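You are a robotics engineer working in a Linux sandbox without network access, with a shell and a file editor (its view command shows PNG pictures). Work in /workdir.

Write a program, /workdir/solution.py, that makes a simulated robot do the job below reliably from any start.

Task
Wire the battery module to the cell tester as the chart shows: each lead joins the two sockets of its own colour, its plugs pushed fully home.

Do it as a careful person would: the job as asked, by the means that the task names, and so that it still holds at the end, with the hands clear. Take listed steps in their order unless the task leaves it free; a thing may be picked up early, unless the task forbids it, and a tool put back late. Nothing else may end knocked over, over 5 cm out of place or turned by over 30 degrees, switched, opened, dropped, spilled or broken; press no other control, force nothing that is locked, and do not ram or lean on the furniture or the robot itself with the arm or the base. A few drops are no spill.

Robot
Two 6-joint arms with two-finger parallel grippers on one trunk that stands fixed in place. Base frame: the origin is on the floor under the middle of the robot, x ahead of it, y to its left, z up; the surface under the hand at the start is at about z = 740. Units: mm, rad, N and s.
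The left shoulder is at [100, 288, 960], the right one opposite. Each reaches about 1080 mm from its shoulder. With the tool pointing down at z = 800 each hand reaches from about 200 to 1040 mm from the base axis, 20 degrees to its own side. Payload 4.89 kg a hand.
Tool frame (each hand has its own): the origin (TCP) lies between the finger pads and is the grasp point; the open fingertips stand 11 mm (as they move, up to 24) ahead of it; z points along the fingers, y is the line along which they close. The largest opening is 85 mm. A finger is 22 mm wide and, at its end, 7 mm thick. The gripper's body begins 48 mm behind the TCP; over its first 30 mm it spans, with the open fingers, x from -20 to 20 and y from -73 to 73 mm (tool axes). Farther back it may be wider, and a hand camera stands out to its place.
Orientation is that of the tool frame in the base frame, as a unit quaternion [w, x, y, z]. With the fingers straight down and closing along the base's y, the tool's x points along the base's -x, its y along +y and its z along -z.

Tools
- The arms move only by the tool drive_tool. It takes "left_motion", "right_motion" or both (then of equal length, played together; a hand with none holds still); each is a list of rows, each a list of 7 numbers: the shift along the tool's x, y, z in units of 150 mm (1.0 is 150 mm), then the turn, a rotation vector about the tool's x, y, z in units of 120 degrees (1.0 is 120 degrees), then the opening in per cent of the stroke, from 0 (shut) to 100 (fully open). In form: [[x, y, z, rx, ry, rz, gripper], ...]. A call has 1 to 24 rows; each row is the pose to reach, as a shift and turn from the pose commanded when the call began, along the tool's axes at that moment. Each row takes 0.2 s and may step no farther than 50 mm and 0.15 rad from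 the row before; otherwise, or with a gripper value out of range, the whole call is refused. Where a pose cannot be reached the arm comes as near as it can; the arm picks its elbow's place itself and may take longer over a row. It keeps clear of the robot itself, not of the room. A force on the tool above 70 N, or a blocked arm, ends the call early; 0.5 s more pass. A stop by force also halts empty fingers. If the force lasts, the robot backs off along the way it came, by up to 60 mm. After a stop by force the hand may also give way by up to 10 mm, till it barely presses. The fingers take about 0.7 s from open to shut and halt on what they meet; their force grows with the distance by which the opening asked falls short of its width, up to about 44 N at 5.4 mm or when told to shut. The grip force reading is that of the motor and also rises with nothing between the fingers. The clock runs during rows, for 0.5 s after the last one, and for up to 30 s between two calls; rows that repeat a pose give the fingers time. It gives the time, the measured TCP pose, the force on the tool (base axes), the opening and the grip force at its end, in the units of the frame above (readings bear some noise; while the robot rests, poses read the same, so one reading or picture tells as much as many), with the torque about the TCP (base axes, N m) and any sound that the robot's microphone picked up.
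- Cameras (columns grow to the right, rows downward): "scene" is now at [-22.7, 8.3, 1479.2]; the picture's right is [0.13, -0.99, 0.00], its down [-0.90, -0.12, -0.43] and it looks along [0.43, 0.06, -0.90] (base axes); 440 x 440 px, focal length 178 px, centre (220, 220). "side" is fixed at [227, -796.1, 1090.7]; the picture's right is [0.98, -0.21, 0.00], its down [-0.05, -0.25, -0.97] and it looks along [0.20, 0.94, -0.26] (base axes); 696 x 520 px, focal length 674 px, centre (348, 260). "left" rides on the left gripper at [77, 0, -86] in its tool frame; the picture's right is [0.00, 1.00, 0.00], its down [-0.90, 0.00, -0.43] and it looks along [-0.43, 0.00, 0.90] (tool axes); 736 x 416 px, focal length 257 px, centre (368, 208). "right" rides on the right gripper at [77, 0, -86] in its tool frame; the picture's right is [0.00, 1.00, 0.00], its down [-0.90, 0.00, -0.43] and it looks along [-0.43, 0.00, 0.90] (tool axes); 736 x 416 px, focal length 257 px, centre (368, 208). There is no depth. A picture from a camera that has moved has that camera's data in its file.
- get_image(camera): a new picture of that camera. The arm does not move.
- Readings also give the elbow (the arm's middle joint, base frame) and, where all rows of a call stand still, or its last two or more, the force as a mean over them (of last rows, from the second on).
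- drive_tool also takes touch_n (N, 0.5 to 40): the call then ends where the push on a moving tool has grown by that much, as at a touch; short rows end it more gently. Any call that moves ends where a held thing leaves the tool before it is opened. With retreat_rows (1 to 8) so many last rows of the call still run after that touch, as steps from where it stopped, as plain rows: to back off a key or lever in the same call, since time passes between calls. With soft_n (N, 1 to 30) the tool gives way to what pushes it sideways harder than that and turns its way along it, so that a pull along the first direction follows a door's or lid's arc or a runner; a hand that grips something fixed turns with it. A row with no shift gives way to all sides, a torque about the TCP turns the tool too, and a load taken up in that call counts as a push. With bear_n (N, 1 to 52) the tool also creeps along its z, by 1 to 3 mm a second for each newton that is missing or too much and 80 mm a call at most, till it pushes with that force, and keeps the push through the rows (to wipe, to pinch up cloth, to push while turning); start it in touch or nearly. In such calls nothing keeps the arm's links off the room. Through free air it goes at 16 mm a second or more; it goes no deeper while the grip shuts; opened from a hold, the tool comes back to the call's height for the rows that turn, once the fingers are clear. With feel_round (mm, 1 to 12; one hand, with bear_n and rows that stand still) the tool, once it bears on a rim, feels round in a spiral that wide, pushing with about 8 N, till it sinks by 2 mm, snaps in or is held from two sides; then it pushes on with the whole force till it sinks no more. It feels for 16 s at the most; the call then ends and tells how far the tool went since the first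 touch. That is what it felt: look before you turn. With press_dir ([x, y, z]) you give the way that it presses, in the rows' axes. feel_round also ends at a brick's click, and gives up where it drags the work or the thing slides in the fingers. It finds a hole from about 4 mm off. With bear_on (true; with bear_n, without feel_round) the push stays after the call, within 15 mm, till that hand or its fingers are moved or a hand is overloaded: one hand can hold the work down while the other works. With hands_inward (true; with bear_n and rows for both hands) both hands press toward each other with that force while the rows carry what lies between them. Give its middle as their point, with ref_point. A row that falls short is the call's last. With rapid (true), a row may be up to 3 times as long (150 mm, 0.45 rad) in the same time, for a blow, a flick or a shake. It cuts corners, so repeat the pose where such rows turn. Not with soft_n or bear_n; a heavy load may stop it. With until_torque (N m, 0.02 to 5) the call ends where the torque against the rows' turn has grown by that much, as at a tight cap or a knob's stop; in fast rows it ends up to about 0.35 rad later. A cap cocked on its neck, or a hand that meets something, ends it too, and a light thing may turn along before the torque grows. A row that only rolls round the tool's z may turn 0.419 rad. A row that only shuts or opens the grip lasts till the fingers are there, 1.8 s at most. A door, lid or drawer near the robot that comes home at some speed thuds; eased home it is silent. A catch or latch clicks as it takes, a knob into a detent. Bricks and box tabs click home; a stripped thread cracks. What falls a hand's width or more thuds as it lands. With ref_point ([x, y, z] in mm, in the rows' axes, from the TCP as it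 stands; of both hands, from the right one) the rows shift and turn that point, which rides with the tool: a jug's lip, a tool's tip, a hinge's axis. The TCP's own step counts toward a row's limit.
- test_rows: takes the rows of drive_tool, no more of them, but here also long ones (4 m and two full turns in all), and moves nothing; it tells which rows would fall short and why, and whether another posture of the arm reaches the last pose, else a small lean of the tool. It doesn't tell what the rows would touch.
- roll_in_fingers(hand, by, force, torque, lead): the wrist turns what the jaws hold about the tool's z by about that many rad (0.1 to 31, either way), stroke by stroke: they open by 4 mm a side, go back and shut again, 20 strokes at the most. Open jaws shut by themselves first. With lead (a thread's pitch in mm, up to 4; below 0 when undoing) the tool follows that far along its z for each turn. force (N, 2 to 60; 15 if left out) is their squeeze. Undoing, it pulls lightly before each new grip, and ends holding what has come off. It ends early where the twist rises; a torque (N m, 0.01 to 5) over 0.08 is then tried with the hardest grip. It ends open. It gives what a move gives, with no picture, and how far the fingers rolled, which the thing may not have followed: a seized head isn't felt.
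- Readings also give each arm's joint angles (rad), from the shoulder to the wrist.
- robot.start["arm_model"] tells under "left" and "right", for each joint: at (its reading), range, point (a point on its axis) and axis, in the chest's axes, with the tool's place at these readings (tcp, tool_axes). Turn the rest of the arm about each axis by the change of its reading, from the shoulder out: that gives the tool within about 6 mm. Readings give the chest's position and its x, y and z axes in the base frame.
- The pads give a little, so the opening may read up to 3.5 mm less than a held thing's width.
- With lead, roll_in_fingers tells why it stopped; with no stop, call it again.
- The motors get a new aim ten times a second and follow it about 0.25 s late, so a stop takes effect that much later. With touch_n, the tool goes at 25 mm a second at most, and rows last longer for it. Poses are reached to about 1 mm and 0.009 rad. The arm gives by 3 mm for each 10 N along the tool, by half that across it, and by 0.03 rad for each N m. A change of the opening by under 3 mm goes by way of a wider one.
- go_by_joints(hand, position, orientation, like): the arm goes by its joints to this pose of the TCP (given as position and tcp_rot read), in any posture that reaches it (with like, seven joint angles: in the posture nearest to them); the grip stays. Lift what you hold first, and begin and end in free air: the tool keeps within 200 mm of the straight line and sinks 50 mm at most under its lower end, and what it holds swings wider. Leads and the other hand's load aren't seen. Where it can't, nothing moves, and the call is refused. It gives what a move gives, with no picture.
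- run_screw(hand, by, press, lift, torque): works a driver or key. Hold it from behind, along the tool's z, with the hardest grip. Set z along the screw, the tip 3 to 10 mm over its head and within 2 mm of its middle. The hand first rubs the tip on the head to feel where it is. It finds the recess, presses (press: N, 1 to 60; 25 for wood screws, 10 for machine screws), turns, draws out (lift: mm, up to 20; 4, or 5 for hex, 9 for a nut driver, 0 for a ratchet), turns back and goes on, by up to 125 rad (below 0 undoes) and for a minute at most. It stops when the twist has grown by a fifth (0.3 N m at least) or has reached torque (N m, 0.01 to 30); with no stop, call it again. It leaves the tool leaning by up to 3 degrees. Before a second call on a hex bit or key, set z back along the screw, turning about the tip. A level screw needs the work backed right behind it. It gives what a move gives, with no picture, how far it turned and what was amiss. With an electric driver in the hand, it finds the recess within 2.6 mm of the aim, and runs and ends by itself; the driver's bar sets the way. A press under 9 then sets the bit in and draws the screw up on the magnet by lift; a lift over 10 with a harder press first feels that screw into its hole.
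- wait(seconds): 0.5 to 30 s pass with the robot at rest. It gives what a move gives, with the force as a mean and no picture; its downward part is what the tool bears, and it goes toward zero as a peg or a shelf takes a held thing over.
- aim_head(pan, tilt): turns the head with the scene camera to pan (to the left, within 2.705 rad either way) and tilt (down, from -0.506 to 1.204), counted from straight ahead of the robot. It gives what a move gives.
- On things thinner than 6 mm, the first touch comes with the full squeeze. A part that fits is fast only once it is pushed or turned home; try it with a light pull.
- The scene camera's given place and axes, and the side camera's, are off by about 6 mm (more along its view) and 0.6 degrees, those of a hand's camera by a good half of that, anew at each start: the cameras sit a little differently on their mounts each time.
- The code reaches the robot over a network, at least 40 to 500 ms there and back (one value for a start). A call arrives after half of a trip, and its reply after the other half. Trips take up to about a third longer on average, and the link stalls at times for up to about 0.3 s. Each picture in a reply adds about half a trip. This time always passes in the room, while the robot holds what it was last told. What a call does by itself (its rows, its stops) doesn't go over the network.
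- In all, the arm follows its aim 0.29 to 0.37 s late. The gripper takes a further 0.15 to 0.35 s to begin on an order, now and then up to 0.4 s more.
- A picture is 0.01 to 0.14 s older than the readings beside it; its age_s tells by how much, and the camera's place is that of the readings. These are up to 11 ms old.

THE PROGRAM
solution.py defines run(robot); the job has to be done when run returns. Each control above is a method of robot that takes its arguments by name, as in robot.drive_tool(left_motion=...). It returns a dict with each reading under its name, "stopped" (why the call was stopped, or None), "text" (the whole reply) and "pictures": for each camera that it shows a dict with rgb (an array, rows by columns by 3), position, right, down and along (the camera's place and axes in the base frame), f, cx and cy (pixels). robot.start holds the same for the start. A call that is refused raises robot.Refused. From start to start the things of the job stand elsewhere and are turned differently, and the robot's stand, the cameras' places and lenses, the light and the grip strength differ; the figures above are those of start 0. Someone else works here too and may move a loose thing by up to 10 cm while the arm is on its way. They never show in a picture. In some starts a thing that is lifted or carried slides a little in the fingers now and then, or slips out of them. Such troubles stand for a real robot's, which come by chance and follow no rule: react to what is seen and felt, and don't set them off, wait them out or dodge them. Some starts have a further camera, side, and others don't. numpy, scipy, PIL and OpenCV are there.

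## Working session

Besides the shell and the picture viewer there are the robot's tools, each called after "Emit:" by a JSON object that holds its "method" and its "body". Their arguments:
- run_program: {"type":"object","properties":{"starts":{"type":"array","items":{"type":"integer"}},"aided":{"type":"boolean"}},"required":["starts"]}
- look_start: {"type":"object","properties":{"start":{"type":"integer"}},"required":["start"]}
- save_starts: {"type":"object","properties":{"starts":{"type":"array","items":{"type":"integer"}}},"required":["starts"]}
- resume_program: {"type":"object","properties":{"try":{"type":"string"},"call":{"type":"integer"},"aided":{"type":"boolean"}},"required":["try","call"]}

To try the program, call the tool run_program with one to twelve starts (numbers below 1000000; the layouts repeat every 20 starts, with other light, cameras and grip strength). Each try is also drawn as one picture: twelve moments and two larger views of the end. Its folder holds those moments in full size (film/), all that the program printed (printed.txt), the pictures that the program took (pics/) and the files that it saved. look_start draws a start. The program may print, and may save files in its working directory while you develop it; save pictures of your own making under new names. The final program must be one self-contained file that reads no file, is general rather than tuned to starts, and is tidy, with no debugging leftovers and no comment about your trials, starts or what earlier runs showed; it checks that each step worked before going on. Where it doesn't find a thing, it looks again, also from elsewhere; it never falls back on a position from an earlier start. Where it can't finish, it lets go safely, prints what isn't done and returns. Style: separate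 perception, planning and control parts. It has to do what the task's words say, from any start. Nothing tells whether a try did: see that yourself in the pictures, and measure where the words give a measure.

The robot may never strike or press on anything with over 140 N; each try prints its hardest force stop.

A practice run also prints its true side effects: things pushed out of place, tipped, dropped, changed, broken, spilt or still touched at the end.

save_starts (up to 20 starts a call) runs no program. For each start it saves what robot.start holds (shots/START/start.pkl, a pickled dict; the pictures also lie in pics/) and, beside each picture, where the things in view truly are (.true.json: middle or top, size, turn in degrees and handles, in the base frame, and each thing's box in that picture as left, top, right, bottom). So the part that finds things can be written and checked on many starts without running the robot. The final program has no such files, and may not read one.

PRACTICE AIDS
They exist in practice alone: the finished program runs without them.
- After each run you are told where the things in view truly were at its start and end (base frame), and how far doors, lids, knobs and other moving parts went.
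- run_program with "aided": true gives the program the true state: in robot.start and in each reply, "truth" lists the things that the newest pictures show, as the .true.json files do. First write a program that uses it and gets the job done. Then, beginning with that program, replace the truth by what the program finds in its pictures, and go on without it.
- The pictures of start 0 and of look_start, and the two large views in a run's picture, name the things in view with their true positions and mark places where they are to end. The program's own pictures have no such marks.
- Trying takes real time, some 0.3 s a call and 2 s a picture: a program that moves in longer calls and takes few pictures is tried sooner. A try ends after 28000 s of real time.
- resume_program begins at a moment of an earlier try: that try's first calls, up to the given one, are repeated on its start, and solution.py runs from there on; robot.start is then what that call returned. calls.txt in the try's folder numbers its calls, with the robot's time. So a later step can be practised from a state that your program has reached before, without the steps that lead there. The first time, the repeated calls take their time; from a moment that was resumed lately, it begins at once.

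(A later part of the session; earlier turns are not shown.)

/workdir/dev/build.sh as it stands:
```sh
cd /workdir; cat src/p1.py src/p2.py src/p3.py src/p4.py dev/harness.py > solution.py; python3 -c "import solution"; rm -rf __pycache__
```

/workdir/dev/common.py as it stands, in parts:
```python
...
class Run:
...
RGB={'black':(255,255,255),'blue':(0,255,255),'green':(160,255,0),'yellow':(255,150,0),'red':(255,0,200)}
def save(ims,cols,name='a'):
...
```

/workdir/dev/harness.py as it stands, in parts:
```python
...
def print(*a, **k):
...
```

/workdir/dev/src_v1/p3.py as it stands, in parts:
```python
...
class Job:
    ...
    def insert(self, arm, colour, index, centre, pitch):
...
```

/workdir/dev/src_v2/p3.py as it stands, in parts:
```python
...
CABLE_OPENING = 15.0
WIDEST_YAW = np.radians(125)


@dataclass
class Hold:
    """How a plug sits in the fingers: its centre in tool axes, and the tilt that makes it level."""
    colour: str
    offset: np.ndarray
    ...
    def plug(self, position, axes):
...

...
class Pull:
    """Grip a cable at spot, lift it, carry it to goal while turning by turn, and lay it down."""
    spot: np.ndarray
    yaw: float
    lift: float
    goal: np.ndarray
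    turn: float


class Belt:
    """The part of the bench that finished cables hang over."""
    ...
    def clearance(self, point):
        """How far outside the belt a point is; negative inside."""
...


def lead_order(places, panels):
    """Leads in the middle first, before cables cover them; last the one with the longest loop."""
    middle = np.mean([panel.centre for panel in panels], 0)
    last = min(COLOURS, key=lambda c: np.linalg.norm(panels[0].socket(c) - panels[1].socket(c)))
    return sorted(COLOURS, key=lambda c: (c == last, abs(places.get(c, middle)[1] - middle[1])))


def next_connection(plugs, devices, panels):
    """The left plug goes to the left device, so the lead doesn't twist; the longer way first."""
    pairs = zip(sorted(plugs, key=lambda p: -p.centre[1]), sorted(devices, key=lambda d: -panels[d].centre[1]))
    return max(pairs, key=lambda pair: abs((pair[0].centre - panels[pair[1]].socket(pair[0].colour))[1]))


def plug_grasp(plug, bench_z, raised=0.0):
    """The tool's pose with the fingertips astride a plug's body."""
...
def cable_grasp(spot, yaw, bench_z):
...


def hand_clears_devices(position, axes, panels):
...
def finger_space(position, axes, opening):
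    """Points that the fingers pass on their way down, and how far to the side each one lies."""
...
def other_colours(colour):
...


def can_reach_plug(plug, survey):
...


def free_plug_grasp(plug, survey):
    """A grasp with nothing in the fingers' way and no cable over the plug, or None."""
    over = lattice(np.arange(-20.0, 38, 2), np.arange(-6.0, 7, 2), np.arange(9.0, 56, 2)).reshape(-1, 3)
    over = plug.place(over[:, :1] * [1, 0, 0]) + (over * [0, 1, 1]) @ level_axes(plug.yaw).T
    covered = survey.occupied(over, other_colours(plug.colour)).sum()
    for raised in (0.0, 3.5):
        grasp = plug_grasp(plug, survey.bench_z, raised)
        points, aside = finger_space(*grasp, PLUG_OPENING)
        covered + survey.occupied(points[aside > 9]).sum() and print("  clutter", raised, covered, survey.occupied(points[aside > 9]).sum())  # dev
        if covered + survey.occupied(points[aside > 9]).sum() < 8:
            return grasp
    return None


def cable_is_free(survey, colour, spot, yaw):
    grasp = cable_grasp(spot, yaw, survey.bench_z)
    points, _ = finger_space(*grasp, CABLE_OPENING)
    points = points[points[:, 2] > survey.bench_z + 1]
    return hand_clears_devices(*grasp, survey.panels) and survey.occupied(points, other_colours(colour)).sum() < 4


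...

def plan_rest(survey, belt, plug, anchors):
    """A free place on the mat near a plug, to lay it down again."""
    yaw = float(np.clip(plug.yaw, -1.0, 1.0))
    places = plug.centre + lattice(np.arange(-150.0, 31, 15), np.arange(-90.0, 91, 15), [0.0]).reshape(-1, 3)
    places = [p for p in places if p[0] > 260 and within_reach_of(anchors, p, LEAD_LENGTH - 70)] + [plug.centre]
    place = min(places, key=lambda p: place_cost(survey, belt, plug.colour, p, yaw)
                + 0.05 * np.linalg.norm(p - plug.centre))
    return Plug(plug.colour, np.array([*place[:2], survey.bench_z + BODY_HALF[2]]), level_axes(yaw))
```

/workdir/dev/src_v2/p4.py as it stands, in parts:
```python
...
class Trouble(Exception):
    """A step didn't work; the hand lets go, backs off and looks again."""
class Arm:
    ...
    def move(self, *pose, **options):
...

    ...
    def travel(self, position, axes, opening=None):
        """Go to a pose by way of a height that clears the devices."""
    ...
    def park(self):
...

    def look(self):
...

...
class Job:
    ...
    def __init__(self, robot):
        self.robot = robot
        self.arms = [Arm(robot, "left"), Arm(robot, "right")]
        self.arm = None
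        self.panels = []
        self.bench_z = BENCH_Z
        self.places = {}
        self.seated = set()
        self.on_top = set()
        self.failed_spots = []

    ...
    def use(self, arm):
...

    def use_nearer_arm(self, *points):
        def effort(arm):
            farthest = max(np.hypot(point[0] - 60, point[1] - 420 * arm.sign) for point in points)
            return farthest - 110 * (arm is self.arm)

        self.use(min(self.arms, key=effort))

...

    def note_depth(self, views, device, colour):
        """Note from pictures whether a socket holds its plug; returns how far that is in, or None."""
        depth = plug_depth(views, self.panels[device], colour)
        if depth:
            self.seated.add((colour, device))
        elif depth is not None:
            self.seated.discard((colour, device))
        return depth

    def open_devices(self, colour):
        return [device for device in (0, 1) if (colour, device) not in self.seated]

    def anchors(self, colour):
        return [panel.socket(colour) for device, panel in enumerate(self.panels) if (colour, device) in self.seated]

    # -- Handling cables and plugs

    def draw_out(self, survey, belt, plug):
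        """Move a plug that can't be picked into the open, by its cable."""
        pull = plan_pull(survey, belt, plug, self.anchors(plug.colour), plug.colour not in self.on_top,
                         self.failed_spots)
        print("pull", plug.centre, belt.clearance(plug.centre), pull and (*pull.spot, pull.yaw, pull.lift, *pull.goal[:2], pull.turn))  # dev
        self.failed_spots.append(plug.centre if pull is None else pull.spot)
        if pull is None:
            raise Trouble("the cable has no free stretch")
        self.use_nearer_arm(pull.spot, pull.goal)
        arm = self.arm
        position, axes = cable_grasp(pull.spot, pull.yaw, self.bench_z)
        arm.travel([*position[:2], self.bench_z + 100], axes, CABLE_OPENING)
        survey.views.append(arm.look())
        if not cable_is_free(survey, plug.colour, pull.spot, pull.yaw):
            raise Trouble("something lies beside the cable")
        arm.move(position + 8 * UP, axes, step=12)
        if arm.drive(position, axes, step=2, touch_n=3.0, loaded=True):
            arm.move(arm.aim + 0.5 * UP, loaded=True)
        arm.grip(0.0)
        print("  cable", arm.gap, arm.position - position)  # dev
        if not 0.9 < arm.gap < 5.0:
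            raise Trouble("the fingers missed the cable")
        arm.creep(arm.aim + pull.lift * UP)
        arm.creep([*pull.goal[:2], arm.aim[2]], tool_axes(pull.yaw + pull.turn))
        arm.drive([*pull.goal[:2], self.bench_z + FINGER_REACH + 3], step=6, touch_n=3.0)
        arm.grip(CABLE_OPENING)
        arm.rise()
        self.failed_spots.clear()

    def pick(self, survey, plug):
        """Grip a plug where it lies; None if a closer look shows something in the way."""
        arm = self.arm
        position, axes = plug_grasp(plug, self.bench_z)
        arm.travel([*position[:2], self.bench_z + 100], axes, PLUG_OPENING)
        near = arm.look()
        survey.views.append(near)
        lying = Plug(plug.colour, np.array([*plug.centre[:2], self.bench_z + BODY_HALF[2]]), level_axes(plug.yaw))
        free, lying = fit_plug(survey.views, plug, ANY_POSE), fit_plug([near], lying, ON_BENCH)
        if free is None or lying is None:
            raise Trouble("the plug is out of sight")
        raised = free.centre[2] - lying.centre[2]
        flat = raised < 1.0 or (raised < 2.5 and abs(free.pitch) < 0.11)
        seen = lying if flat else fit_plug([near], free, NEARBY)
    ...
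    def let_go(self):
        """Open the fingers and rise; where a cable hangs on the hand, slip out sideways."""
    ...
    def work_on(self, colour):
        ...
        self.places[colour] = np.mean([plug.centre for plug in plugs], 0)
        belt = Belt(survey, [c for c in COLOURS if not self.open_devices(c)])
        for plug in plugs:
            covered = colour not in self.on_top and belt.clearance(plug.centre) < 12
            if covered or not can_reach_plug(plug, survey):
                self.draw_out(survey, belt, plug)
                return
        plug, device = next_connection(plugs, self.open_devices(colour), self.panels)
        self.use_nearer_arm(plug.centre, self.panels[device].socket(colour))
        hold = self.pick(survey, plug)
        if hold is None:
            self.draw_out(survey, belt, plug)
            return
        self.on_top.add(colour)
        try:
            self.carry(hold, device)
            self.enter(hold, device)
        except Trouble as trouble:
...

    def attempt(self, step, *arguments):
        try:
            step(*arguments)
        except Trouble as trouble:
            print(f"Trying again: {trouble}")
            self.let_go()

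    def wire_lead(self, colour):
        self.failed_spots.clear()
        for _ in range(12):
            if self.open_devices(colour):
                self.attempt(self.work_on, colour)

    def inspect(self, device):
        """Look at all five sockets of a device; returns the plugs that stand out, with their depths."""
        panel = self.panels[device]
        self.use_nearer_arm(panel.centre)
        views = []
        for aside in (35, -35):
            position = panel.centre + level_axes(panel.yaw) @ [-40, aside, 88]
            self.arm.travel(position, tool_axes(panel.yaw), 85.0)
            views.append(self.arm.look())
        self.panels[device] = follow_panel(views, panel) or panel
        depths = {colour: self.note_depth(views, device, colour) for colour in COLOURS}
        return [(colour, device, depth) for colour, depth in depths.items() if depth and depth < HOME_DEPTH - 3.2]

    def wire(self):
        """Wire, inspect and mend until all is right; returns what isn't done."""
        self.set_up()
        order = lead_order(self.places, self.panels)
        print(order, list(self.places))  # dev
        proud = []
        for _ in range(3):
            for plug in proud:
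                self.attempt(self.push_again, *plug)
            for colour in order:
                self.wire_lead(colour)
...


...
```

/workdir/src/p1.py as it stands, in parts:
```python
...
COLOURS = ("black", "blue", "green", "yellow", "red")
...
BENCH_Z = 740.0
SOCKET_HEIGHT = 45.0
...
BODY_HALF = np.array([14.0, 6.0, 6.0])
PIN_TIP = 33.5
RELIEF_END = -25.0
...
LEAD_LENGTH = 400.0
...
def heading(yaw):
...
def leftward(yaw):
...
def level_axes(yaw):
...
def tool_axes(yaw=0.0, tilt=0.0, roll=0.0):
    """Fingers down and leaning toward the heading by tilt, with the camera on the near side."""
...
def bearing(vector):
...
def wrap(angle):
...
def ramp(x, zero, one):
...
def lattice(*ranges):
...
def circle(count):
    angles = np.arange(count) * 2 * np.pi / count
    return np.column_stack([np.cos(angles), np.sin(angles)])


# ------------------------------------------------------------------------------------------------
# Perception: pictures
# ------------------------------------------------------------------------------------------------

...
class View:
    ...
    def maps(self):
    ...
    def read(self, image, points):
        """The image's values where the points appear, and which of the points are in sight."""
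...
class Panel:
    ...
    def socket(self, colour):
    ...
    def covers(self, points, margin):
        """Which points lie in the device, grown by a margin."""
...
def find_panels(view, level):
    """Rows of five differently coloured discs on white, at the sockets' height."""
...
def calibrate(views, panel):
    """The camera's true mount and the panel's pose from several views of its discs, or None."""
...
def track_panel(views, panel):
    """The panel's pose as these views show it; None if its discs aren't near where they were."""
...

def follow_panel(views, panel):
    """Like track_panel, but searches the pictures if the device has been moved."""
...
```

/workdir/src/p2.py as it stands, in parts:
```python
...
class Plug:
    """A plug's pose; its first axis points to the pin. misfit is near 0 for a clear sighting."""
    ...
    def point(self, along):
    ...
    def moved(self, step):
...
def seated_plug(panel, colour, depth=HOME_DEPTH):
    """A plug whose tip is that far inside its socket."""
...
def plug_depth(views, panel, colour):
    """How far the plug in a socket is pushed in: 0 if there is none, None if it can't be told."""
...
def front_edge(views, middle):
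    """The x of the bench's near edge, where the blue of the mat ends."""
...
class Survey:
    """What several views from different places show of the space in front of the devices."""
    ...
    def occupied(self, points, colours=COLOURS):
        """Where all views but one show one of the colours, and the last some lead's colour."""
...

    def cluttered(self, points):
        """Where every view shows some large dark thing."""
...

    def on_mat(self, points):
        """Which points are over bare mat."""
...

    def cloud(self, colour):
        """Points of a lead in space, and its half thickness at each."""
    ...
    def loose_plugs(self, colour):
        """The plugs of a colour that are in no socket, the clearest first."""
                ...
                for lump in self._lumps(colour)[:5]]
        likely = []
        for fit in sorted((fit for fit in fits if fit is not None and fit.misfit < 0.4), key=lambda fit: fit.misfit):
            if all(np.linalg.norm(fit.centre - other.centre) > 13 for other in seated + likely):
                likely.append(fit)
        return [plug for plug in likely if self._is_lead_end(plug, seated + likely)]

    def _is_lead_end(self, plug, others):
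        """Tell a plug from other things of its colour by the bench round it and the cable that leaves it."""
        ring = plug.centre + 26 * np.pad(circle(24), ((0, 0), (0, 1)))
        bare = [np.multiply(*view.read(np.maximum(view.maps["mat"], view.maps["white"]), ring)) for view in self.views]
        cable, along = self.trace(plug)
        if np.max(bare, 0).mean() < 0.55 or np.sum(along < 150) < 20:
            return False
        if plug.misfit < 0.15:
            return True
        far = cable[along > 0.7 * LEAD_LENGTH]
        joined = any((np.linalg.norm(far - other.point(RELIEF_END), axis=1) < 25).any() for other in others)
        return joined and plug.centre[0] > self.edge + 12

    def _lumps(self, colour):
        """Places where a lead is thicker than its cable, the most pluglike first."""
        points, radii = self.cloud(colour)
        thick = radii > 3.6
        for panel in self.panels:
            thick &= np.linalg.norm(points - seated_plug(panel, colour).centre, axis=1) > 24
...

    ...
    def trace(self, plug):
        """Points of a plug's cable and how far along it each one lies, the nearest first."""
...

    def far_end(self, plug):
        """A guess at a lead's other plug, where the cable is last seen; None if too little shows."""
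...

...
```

```bash
cd /workdir && python3 - <<'E'
s=open('src/p2.py').read()
old=s[s.index("    def cluttered(self, points):"):s.index("    def on_mat(self, points):")]
new='''    def blocked(self, points, colours=COLOURS):
        """Where there is one of these leads or some large dark thing."""
        clutter, seen = map(np.array, zip(*(view.read(view.clutter, points) for view in self.views)))
        return self.occupied(points, colours) | (clutter | ~seen).all(0)

'''
s=s.replace(old,new)
old=s[s.index("    def far_end(self, plug):"):]
new='''    def strands(self, colour):
        """The points of a lead's cable that have the mat beside them."""
        points, radii = self.cloud(colour)
        beside = self.on_mat(points[:, None] + 12 * np.pad(circle(4), ((0, 0), (0, 1))))
        return points[(radii < 3.6) & (beside.sum(1) > 1)]

    def far_end(self, plug):
        """A guess at a lead's other plug, where its cable is last seen; None if too little shows."""
        points, along = self.trace(plug)
        length = min(along.max(initial=0), 1.1 * LEAD_LENGTH)
        last = abs(along - length) < 45
        if length < 0.4 * LEAD_LENGTH or last.sum() < 5:
            return None
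        slope, end = np.polyfit(along[last] - length, points[last], 1)
        return Plug(plug.colour, end, level_axes(bearing(slope)), misfit=1.0)

    def hidden_plug(self, colour, known):
        """A guess at a plug that doesn't show, from the known one or the longest piece of cable."""
        if not known:
            points = self.strands(colour)
            known = [Plug(colour, point, np.eye(3)) for point in points[::len(points) // 12 + 1]]
        start = max(known, key=lambda plug: np.sum(self.trace(plug)[1] < LEAD_LENGTH), default=None)
        return None if start is None else self.far_end(start)

    def lies_over(self, upper, lower):
        """Whether one lead's cable crosses over another's."""
        a, b = self.strands(upper), self.strands(lower)
        if not len(a) or not len(b):
            return False
        a_gaps, b_gaps = cKDTree(b[:, :2]).query(a[:, :2])[0], cKDTree(a[:, :2]).query(b[:, :2])[0]
        a, b = a[a_gaps < 14], b[b_gaps < 14]
        a_gaps.min() < 5 and min(len(a), len(b)) > 10 and print("  cross", upper, lower, a_gaps.min(), len(a), np.median(a[:, 2]) - np.median(b[:, 2]))  # dev
        return a_gaps.min() < 5 and min(len(a), len(b)) > 10 and np.median(a[:, 2]) > np.median(b[:, 2]) + 0.7
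'''
s=s.replace(old,new)
open('src/p2.py','w').write(s)

s=open('src/p3.py').read()
s=s.replace('''WIDEST_YAW = np.radians(125)
''','''WIDEST_YAW = np.radians(125)

# Each arm turns about an upright axis; low over the bench its wrist can't come nearer to it than this.
SHOULDER_AXIS = np.array([60.0, 420.0])
NEAREST_REACH = 280.0
HAND_LENGTH = 240.0
''')
s=s.replace('''    """Grip a cable at spot, lift it, carry it to goal while turning by turn, and lay it down."""
''','''    """Grip a cable at spot, clear of the avoided leads; lift it, carry it to goal and lay it down."""
''').replace('''    goal: np.ndarray
    turn: float
''','''    goal: np.ndarray
    turn: float
    avoided: list
''')
old=s[s.index("def lead_order"):s.index("def next_connection")]
new='''def shoulder_distance(point, sign):
    return np.linalg.norm(point[:2] - SHOULDER_AXIS * [1, sign])


def lead_order(places, panels, surveys):
    """Leads in the middle first, before cables cover them, but none before a lead that lies on it.

    The lead with the longest loop comes last in any case. surveys: one of the left half, one of the right.
    """
    middle = np.mean([panel.centre for panel in panels], 0)
    aside = {colour: places.get(colour, middle)[1] - middle[1] for colour in COLOURS}
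    last = min(COLOURS, key=lambda c: np.linalg.norm(panels[0].socket(c) - panels[1].socket(c)))
    order = sorted(other_colours(last), key=lambda colour: abs(aside[colour]))
    for lower, upper in itertools.combinations(list(order), 2):
        survey = surveys[0] if aside[lower] + aside[upper] > 0 else surveys[1]
        if order.index(upper) > order.index(lower) and survey.lies_over(upper, lower):
            order.remove(upper)
            order.insert(order.index(lower), upper)
    return order + [last]


'''
s=s.replace(old,new)
s=s.replace("covered + survey.occupied(points[aside > 9]).sum() and print(\"  clutter\", raised, covered, survey.occupied(points[aside > 9]).sum())","covered + survey.blocked(points[aside > 9]).sum() and print(\"  clutter\", raised, covered, survey.blocked(points[aside > 9]).sum())")
s=s.replace("if covered + survey.occupied(points[aside > 9]).sum() < 8","if covered + survey.blocked(points[aside > 9]).sum() < 8")
old=s[s.index("def cable_is_free"):s.index("def plan_rest")]
new='''def cable_is_free(survey, spot, yaw, avoided):
    grasp = cable_grasp(spot, yaw, survey.bench_z)
    points, _ = finger_space(*grasp, CABLE_OPENING)
    points = points[points[:, 2] > survey.bench_z + 1]
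    return hand_clears_devices(*grasp, survey.panels) and survey.blocked(points, avoided).sum() < 4


def cable_spots(survey, plug, avoided):
    """Straight, free stretches of a plug's cable: place, way to the plug and distance along."""
    points, along = survey.trace(plug)
    tried = np.zeros(len(points), bool)
    for k in np.flatnonzero((along > 42) & (along < 280)):
        distances = np.linalg.norm(points - points[k], axis=1)
        stretch = distances < 14
        if tried[k] or stretch.sum() < 7 or np.ptp(along[stretch]) < 18:
            continue
        tried |= distances < 6
        slope, spot = np.polyfit(along[stretch] - along[k], points[stretch], 1)
        scatter = (points[stretch] - spot) @ leftward(bearing(slope))
        if scatter.std() < 2.2 and np.hypot(*slope[:2]) > 0.6:
            if cable_is_free(survey, spot, wrap(2 * bearing(slope)) / 2, avoided):
                yield spot, bearing(-slope), along[k]


def place_cost(survey, belt, colour, centre, yaw):
    """How bad a place is for a plug: under the belt, on other things, near the edge or hard to reach."""
    patch = lattice(np.arange(-30.0, 40, 4), np.arange(-24.0, 25, 4), [0.0]).reshape(-1, 3) @ level_axes(yaw).T
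    patch += [*centre[:2], survey.bench_z + 3]
    inside = max(16 - belt.clearance(centre + PIN_TIP * heading(yaw)), 30 - belt.clearance(centre), 0)
    crowded = survey.blocked(patch, other_colours(colour)) | ~(survey.on_mat(patch) | survey.occupied(patch, [colour]))
    inland = centre[0] - survey.edge
    cramped = NEAREST_REACH + 55 - min(shoulder_distance(centre, sign) for sign in (1, -1))
    near_device = any(panel.covers(centre, 70.0) for panel in survey.panels)
    return (1.5 * inside + 250 * crowded.mean() + 0.5 * max(100 - inland, 0) + 4 * max(55 - inland, 0)
            + 0.5 * max(cramped, 0) + 40 * near_device)


def within_reach_of(anchors, point, length):
    return all(np.linalg.norm((point - anchor)[:2]) < length for anchor in anchors)


def pulled_pose(plug, spot, goal, turn):
    """Where a pull leaves a plug: a short end of cable moves with the fingers, a long one trails."""
    carried = level_axes(turn) @ (plug.centre - spot)
    trailing = bearing(carried + plug.centre - goal)
    swing = wrap(trailing - bearing(carried)) * ramp(np.linalg.norm(carried), 40.0, 150.0)
    return goal + level_axes(swing) @ carried, bearing(carried) + swing


def plan_pull(survey, belt, plug, anchors, avoided, under_belt, failed_spots):
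    """Draw a plug into the open by its cable; anchors are the sockets that hold the lead's other end."""
    def rank(stretch):
        tried = any(np.linalg.norm(stretch[0] - spot) < 15 for spot in failed_spots)
        return tried, under_belt * -min(belt.clearance(stretch[0]), 22.0)

    for spot, yaw, distance in sorted(cable_spots(survey, plug, avoided), key=rank):
        if under_belt and belt.clearance(spot) < 0 and not failed_spots:
            continue
        turn = np.clip(yaw, -1.0, 1.0) - yaw if distance < 80 else 0.0
        turn = float(np.clip(turn, -1.6, 1.6))
        options = []
        for way, length in itertools.product(np.radians(np.arange(-165, 181, 15)), np.arange(30.0, 200.0, 15.0)):
            goal = spot - length * heading(way)
            if (not within_reach_of(anchors, goal, LEAD_LENGTH - distance - 25) or goal[0] < max(235, survey.edge - 40)
                    or belt.clearance(goal) < 0 or any(panel.covers(goal, 60.0) for panel in survey.panels)):
                continue
            cost = place_cost(survey, belt, plug.colour, *pulled_pose(plug, spot, goal, turn))
            cost += 3 * max(25 - belt.clearance(goal), 0) + 0.3 * max(survey.edge + 20 - goal[0], 0)
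            options.append((cost + 8 * abs(wrap(way - yaw)) + 0.05 * length, goal))
        if options:
            goal = min(options, key=lambda option: option[0])[1]
            grip_yaw = wrap(2 * (yaw + turn / 2)) / 2 - turn / 2
            lift = 14.0 if belt.clearance(spot) > 14 else survey.bench_z + 72 - spot[2]
            return Pull(spot, grip_yaw, lift, goal, turn, avoided)
    return None


'''
s=s.replace(old,new)
open('src/p3.py','w').write(s)

s=open('src/p4.py').read()
s=s.replace('''        self.bench_z = BENCH_Z
        self.places''','''        self.bench_z = BENCH_Z
        self.edge = None
        self.shifts = itertools.cycle((0.0, 18.0, -18.0))
        self.places''')
old=s[s.index("    def use_nearer_arm"):s.index("    def note_depth")]
new='''    def use_nearer_arm(self, *wrist_places):
        def effort(arm):
            distances = [shoulder_distance(place, arm.sign) for place in wrist_places]
            return max(distances) + 40 * max(NEAREST_REACH - min(distances), 0) - 110 * (arm is self.arm)

        self.use(min(self.arms, key=effort))

    # -- Looking

    def set_up(self):
        """Calibrate each hand's camera on the device on its side, and plan the order of the leads."""
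        for arm in self.arms:
            arm.park()
        for device, arm in enumerate(self.arms):
            self.use(arm)
            self.calibrate_camera(device)
        self.bench_z = self.middle[2] - SOCKET_HEIGHT
        surveys = []
        for arm in self.arms[::-1]:
            self.use(arm)
            surveys.insert(0, self.survey(self.middle[1] + 150 * arm.sign))
        for colour in COLOURS:
            centres = [plug.centre for survey in surveys for plug in survey.loose_plugs(colour)[:2]]
            if centres:
                self.places[colour] = np.mean(centres, 0)
        return lead_order(self.places, self.panels, surveys)

    def find_devices(self):
        """Roughly where the two socket rows are, the left one first."""
        panels = []
        for x, y in itertools.product((410, 480, 340), (100, 0, 200, -100)):
            self.arm.travel([x, y * self.arm.sign, 980], tool_axes(0, 0.3), 85.0)
            for found in find_panels(self.arm.look(), BENCH_Z + SOCKET_HEIGHT):
                panels = [p for p in panels if np.linalg.norm(p.centre - found.centre) > 150] + [found]
            if len(panels) >= 2:
                return sorted(panels[-2:], key=lambda panel: -panel.centre[1])
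        raise Trouble("the module and the tester weren't found")

    def calibrate_camera(self, device):
        """Find the camera's true mount and a device's pose from seven views of its sockets."""
        arm = self.arm
        for attempt in range(4):
            if attempt or not self.panels:
                self.panels[device:] = self.find_devices()[device:]
            panel = self.panels[device]
            views = []
            for back, aside, up, *angles in ((120, 0, 150, 0, 15, 0), (90, 45, 95, -32, 20, 0),
                                             (100, 0, 80, 0, 42, 22), (90, -45, 95, 32, 20, 0),
                                             (100, 0, 80, 0, 42, -22), (75, 0, 60, 0, 20, 0),
                                             (95, 0, 110, 0, 0, 0)):
                arm.move(panel.centre + level_axes(panel.yaw) @ [-back, aside + 8 * attempt, up],
                         tool_axes(*(np.radians(angles) + [panel.yaw, 0, 0])))
                views.append(arm.look())
                if len(views) == 1:
                    panel = search_panel(views[0], panel) or panel
            solved = calibrate(views, panel)
            if solved is not None:
                arm.mount, self.panels[device] = solved
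                return
        raise Trouble("the sockets couldn't be measured")

    def survey(self, y):
        """Look at the bench round y from three places, and update the devices' poses."""
        y += next(self.shifts)
        views = []
        for back, aside, up, tilt in ((170, 55, 145, 0), (170, -55, 145, 0), (235, 0, 122, 10)):
            position = [self.middle[0] - back, y + aside * self.arm.sign, self.middle[2] + up]
            self.arm.travel(position, tool_axes(0, np.radians(tilt)), 85.0)
            views.append(self.arm.look())
        for device, panel in enumerate(self.panels):
            follow = follow_panel if abs(panel.centre[1] - y) < 200 else track_panel
            found = follow(views, panel)
            if found is not None and np.linalg.norm(found.centre - panel.centre) > 2:
                print("  device moved", device, found.centre - panel.centre, found.yaw - panel.yaw)  # dev
                self.panels[device] = found
        if self.edge is None:
            self.edge = front_edge(views, self.middle)
            print("edge", self.edge)  # dev
        return Survey(views, self.panels, self.bench_z, self.edge)

    def find_ends(self, colour):
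        """Survey where a lead was last seen, then along its cable or elsewhere, until its plugs show.

        A plug that stays hidden is given as a guess, to be drawn out by its cable.
        """
        offsets = [self.places.get(colour, self.middle)[1] - self.middle[1]]
        offsets += sorted((-240, 0, 240), key=lambda offset: abs(offset - offsets[0]))
        guessed = False
        while offsets:
            offset = np.clip(offsets.pop(0), -260, 260)
            self.use_nearer_arm(self.middle + [-150, offset, 0])
            survey = self.survey(self.middle[1] + offset)
            plugs = survey.loose_plugs(colour)
            print("ends", colour, *[(*p.centre, p.yaw, p.pitch, p.misfit) for p in plugs])  # dev
            if len(plugs) != len(self.open_devices(colour)):
                for device in (0, 1):
                    self.note_depth(survey.views, device, colour)
            wanted = len(self.open_devices(colour))
            if len(plugs) >= wanted:
                return survey, plugs[:wanted]
            guess = survey.hidden_plug(colour, plugs + self.seated_plugs(colour))
            print("  guess", guess and (*guess.centre, guess.yaw))  # dev
            if guess is not None and guessed:
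                return survey, [guess]
            if guess is not None:
                guessed = True
                offsets.insert(0, np.mean([plug.centre[1] for plug in plugs + [guess] * 2]) - self.middle[1])
        raise Trouble("a plug wasn't found")

'''
s=s.replace(old,new)
old=s[s.index("    def anchors(self"):s.index("    # -- Handling")]
new='''    def seated_plugs(self, colour):
        return [seated_plug(self.panels[device], colour) for device in (0, 1) if (colour, device) in self.seated]

    def anchors(self, colour):
        return [plug.point(BODY_HALF[0]) for plug in self.seated_plugs(colour)]

'''
s=s.replace(old,new)
old=s[s.index("        pull = plan_pull("):s.index('        print("pull"')]
new='''        others = other_colours(plug.colour)
        pull = None
        for avoided in (others, [colour for colour in others if self.anchors(colour)]):
            pull = pull or plan_pull(survey, belt, plug, self.anchors(plug.colour), avoided,
                                     plug.colour not in self.on_top, self.failed_spots)
'''
s=s.replace(old,new)
s=s.replace("*pull.goal[:2], pull.turn))  # dev","*pull.goal[:2], pull.turn), pull and len(pull.avoided))  # dev")
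s=s.replace("cable_is_free(survey, plug.colour, pull.spot, pull.yaw)","cable_is_free(survey, pull.spot, pull.yaw, pull.avoided)")
s=s.replace("if not 0.9 < arm.gap < 5.0:","if not 0.9 < arm.gap < 8.0:")
s=s.replace('''        self.use_nearer_arm(plug.centre, self.panels[device].socket(colour))
''','''        position, axes = plug_grasp(plug, self.bench_z)
        self.use_nearer_arm(position - HAND_LENGTH * axes[:, 2], self.panels[device].socket(colour))
''')
old=s[s.index("    def attempt(self"):s.index("    def inspect(self")]
new='''    def attempt(self, step, *arguments):
        try:
            step(*arguments)
            return True
        except Trouble as trouble:
            print(f"A step went wrong: {trouble}")
            self.let_go()
            return False

    def wire_lead(self, colour):
        """Work on a lead until it is wired, or for as long as that gets on."""
        self.failed_spots.clear()
        outcomes = []
        while self.open_devices(colour) and len(outcomes) < 14 and outcomes[-5:] != [False] * 5:
            outcomes.append(self.attempt(self.work_on, colour))

'''
s=s.replace(old,new)
s=s.replace('''        self.set_up()
        order = lead_order(self.places, self.panels)
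''','''        order = self.set_up()
''')
open('src/p4.py','w').write(s)

s=open('src/p1.py').read()
old=s[s.index("def follow_panel"):]
new='''def search_panel(view, panel):
    """The row of sockets in a picture that is like this panel and nearest to it, or None."""
    alike = [found for found in find_panels(view, panel.centre[2]) if found.order == panel.order]
    return min(alike, key=lambda found: np.linalg.norm(found.centre - panel.centre), default=None)


def follow_panel(views, panel):
    """Like track_panel, but searches the pictures if the device has been moved."""
    found = track_panel(views, panel)
    for view in views:
        if found is None:
            rough = search_panel(view, panel)
            found = rough and track_panel(views, rough)
    return found
'''
s=s.replace(old,new)
open('src/p1.py','w').write(s)
s=open('dev/chk.py').read()
s=s.replace("Trying|","Trying|went wrong|guess|")
open('dev/chk.py','w').write(s)
E
cat > dev/t15.py <<'E'
# offline: loose plugs at all recorded surveys against the count that was open
exec(open('/workdir/dev/common.py').read())
import builtins
def fmt(p): return f"({p.centre[0]:.0f},{p.centre[1]:.0f},{p.centre[2]:.0f} y{p.yaw:.2f} p{p.pitch:.2f} m{p.misfit:.2f})"
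ds=sorted(glob.glob('/workdir/runs/'+sys.argv[1]+'*'),key=lambda d:int(d.split('start')[-1]))[int(sys.argv[2])::2]
tot=bad=0
for d in ds:
    R=Run(d); n={}; seat={c:0 for c in COLOURS}; cur=None
    for l in R.log.splitlines():
        m=re.match(r'\[(\d+)\] ends (\w+)',l)
        if ' enter ' in l: seat[cur]+=1
        if m:
            cur=m[2]; n[cur]=n.get(cur,0)+1
            if n[cur]>7: continue
            S=R.survey(int(m[1])); ps=S.loose_plugs(cur); want=2-seat[cur]; tot+=1
            if len(ps)!=want or any(p.misfit>.15 or abs(p.yaw)>2 for p in ps):
                bad+=1; g=S.hidden_plug(cur,ps+[seated_plug(p,cur) for p in S.panels if seat[cur] and plug_depth(S.views,p,cur)]) if len(ps)<want else None
                print(d[-10:],m[1],cur,'want',want,'y',round(S.views[2].position[1]),*map(fmt,ps),'guess '+fmt(g) if g else '',flush=True)
print(tot,bad)
E
(python3 dev/t15.py '00[78]' 0 > /tmp/a0 2>&1 & python3 dev/t15.py '00[78]' 1 > /tmp/a1 2>&1; wait); cat /tmp/a0 /tmp/a1 | grep -v depth
```

```text
008_start8 154 green want 2 y -138 (469,-193,747 y-0.07 p0.05 m0.04) (475,-81,747 y-0.06 p0.05 m0.17) 
008_start8 280 black want 1 y 224 (452,265,745 y1.13 p-0.02 m0.04) (536,-27,792 y0.75 p0.50 m0.14) 
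08_start13 266 black want 2 y 249 (576,306,745 y-0.05 p0.05 m0.04) guess (484,182,747 y-0.05 p0.00 m1.00)
08_start13 284 black want 2 y 249 (575,306,745 y-0.04 p0.03 m0.04) guess (486,182,747 y-0.06 p0.00 m1.00)
08_start13 439 yellow want 1 y -177 (467,-162,746 y-1.56 p0.03 m0.04) (552,145,759 y0.72 p-0.08 m0.22) 
08_start17 274 black want 2 y -183 (515,214,747 y-2.78 p0.23 m0.07) guess (330,170,747 y2.74 p0.00 m1.00)
08_start17 294 black want 2 y 298 (436,322,745 y0.43 p0.01 m0.04) (513,213,749 y0.52 p-0.16 m0.11) (540,615,761 y-1.47 p0.15 m0.14) 
08_start17 590 red want 2 y 55 (296,160,743 y0.65 p-0.05 m0.04) 
08_start19 333 black want 2 y 114 (461,59,745 y0.57 p-0.01 m0.09) guess (323,18,749 y-2.45 p0.00 m1.00)
08_start19 342 black want 2 y 146 (461,59,745 y0.59 p0.01 m0.08) guess (380,42,761 y0.33 p0.00 m1.00)
08_start19 353 black want 2 y -95 guess (303,-0,742 y-2.06 p0.00 m1.00)
08_start19 362 black want 2 y -60 guess (303,-0,742 y-2.01 p0.00 m1.00)
08_start19 371 black want 2 y -94 guess (302,-0,742 y-2.09 p0.00 m1.00)
08_start19 382 black want 2 y 144 (461,59,745 y0.57 p0.00 m0.09) guess (416,63,770 y0.45 p0.00 m1.00)
08_start19 391 black want 2 y 71 (463,59,743 y0.56 p-0.01 m0.10) guess (412,62,770 y0.45 p0.00 m1.00)
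08_start34 356 black want 1 y 244 (467,278,744 y1.24 p0.01 m0.06) (560,-138,747 y-1.50 p-0.19 m0.19) 
142 16
007_start2 417 black want 2 y 310 (526,381,744 y-0.24 p-0.02 m0.04) (496,273,745 y-0.26 p0.02 m0.04) (646,669,756 y-1.16 p0.07 m0.14) 
08_start12 238 green want 1 y -151 (472,-205,745 y-0.86 p0.02 m0.05) (577,60,803 y-0.25 p0.21 m0.15) 
08_start15 297 black want 1 y 191 (383,255,744 y1.32 p-0.03 m0.04) (565,-94,742 y-0.34 p-0.26 m0.32) 
08_start15 451 red want 2 y 20 (429,79,746 y0.05 p-0.14 m0.13) (439,-44,748 y2.98 p0.55 m0.14) 
08_start15 476 red want 2 y 16 (338,130,744 y0.13 p-0.01 m0.04) 
08_start36 167 green want 1 y -80 (497,-130,746 y-1.01 p-0.00 m0.04) (622,107,804 y-0.29 p0.27 m0.15) 
08_start36 325 black want 2 y -235 (551,90,749 y-0.79 p0.01 m0.06) 
141 7
```

```bash
cd /workdir && python3 - <<'E'
s=open('src/p2.py').read()
old=s[s.index("        likely = []\n"):s.index("    def _lumps")]
new='''        likely = []
        for fit in sorted((fit for fit in fits if fit is not None and fit.misfit < 0.4), key=lambda fit: fit.misfit):
            in_socket = any(np.linalg.norm((fit.centre - plug.centre) * [1, 1, 2]) < 55 for plug in seated)
            if not in_socket and all(np.linalg.norm(fit.centre - other.centre) > 13 for other in likely):
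                likely.append(fit)
        return [plug for plug in likely if self._is_lead_end(plug, seated + likely)]

    def _is_lead_end(self, plug, others):
        """Tell a plug from other things of its colour by the bench round it and the cable that leaves it."""
        ring = plug.centre + 26 * level_ring(24)
        bare = [np.multiply(*view.read(np.maximum(view.maps["mat"], view.maps["white"]), ring)) for view in self.views]
        cable, along = self.trace(plug)
        if np.max(bare, 0).mean() < 0.55 or np.sum((along < 150) & self._beside_mat(cable)) < 20:
            return False
        far = cable[along > 0.7 * LEAD_LENGTH]
        joined = any((np.linalg.norm(far - other.point(RELIEF_END), axis=1) < 25).any() for other in others)
        if plug.centre[0] < self.edge + 12 or (plug.colour == "black" and not joined):
            return plug.misfit < 0.12
        return joined or plug.misfit < 0.3

    def _beside_mat(self, points):
        return self.on_mat(points[:, None] + 12 * level_ring(4)).sum(1) > 1

'''
s=s.replace(old,new)
s=s.replace('''        beside = self.on_mat(points[:, None] + 12 * np.pad(circle(4), ((0, 0), (0, 1))))
        return points[(radii < 3.6) & (beside.sum(1) > 1)]
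''','''        return points[(radii < 3.6) & self._beside_mat(points)]
''')
old=s[s.index("    def hidden_plug"):s.index("    def lies_over")]
new='''    def hidden_plug(self, colour, known):
        """A guess at a plug that doesn't show: of the cable's bare ends, the nearest to the devices."""
        points = self.strands(colour)
        seeds = [Plug(colour, point, np.eye(3)) for point in points[::len(points) // 12 + 1]]
        ends = [end for end in map(self.far_end, known + seeds) if end is not None
                and all(np.linalg.norm(end.centre - plug.centre) > 45 for plug in known)]
        return max(ends, key=lambda end: end.centre[0], default=None)

'''
s=s.replace(old,new)
s=s.replace("if length < 0.4 * LEAD_LENGTH or last.sum() < 5:","if length < 0.3 * LEAD_LENGTH or last.sum() < 5 or self._beside_mat(points).sum() < 60:")
open('src/p2.py','w').write(s)
s=open('src/p1.py').read()
s=s.replace('''    return np.column_stack([np.cos(angles), np.sin(angles)])
''','''    return np.column_stack([np.cos(angles), np.sin(angles)])


def level_ring(count):
    return np.pad(circle(count), ((0, 0), (0, 1)))
''')
open('src/p1.py','w').write(s)
s=open('src/p3.py').read()
s=s.replace('''        for way, length in itertools.product(np.radians(np.arange(-165, 181, 15)), np.arange(30.0, 200.0, 15.0)):''','''        for way, length in itertools.product(np.radians(np.arange(-165, 181, 15)), lengths):''')
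s=s.replace('''    for spot, yaw, distance in sorted(cable_spots''','''    lengths = np.arange(30.0 if plug.misfit < 1 else 75.0, 200.0, 15.0)
    for spot, yaw, distance in sorted(cable_spots''')
open('src/p3.py','w').write(s)
E
cat > dev/t16.py <<'E'
# offline: re-plan recorded pulls
exec(open('/workdir/dev/common.py').read())
ims=[]
for a in sys.argv[1:]:
    r,i,c=a.split(':'); R=Run(r); S=R.survey(int(i)); done=[]; cnt={}
    for l in R.log.splitlines():
        k=int(re.match(r'\[(\d+)',l)[1]); m=re.search(r'ends (\w+)',l)
        if k>int(i): break
        if m: cur=m[1]
        if ' enter ' in l: cnt[cur]=cnt.get(cur,0)+1
    done=[k for k,v in cnt.items() if v>=2]; B=Belt(S,done); ps=S.loose_plugs(c)[:2]
    if len(ps)<2:
        g=S.hidden_plug(c,ps); ps=[g] if g else ps
    im=np.zeros((440,560,3),np.uint8); m=np.mean([p.centre for p in S.panels],0); y0=ps[0].centre[1]
    P=lambda p:(int(280-(p[1]-y0)),int(30-(p[0]-m[0])))
    for k in COLOURS:
        for p,rad in zip(*S.cloud(k)): cv2.circle(im,P(p),int(rad>3.6),RGB[k],-1)
    if B.outline is not None: cv2.polylines(im,[np.array([P(p) for p in B.outline[:,0]])],True,(80,80,160))
    for pl in ps:
        cv2.arrowedLine(im,P(pl.point(-14)),P(pl.point(33)),(255,0,0),1)
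        if B.clearance(pl.centre)<12 or not can_reach_plug(pl,S) or free_plug_grasp(pl,S) is None:
            t=time.time(); pull=None
            for av in (other_colours(c),done): pull=pull or plan_pull(S,B,pl,[],av,True,[])
            print(a,pl.centre.round(),round(pl.misfit,2),pull and (pull.spot.round(),pull.goal.round(),round(pull.turn,2),len(pull.avoided)),round(time.time()-t,1))
            if pull:
                cv2.arrowedLine(im,P(pull.spot),P(pull.goal),(255,255,0),2); cv2.circle(im,P(pulled_pose(pl,pull.spot,pull.goal,pull.turn)[0]),6,(255,0,0),2)
            break
    cv2.line(im,P([S.edge,900]),P([S.edge,-900]),(90,90,90)); cv2.putText(im,a,(5,14),0,.5,(255,0,255),1); ims.append(im)
save(ims,3)
E
python3 dev/t16.py 008_start19:333:black 008_start19:382:black 008_start19:151:blue 008_start13:248:black 008_start13:266:black 008_start17:245:black 008_start36:296:black 008_start9:314:black 008_start12:300:yellow 008_start17:590:red 008_start15:476:red 008_start31:314:yellow
```

```text
008_start19:333:black [538. 116. 795.] 1.0 (array([402.,  44., 748.]), array([315.,  68., 748.]), 0.0, 4) 0.5
008_start19:382:black [566. 130. 804.] 1.0 (array([399.,  46., 748.]), array([283.,  77., 748.]), 0.0, 4) 0.3
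008_start19:151:blue [461.  12. 745.] 0.02 (array([420.,  17., 744.]), array([345.,  17., 744.]), 0.0, 4) 0.6
008_start13:248:black [611. 186. 750.] 0.06 None 0.0
008_start13:266:black [649. 290. 798.] 1.0 None 0.1
008_start17:245:black [515. 212. 747.] 0.07 (array([384., 153., 759.]), array([264., 153., 759.]), 0.0, 4) 0.5
008_start36:296:black [553.  92. 748.] 0.03 (array([497., 123., 749.]), array([419., 168., 749.]), 0.0, 4) 0.7
  clutter 0.0 190 2989
  clutter 3.5 190 3061
008_start9:314:black [503. 384. 744.] 0.04 (array([395., 384., 741.]), array([351., 372., 741.]), 0.0, 4) 1.0
  clutter 0.0 0 80
  clutter 3.5 0 73
008_start12:300:yellow [ 547. -286.  746.] 0.04 (array([ 506., -290.,  745.]), array([ 433., -271.,  745.]), 0.0, 4) 0.5
  clutter 0.0 0 26
  clutter 3.5 0 27
008_start17:590:red [296. 160. 743.] 0.04 (array([283., 147., 759.]), array([361., 192., 759.]), 1.58, 4) 0.2
  clutter 0.0 0 60
  clutter 3.5 0 58
008_start15:476:red [338. 130. 744.] 0.04 (array([296., 124., 744.]), array([308., 167., 744.]), 0.0, 4) 0.3
  clutter 0.0 21 66
  clutter 3.5 21 90
008_start31:314:yellow [ 507. -197.  748.] 0.04 (array([ 467., -212.,  743.]), array([ 414., -265.,  743.]), 0.0, 4) 0.7
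```

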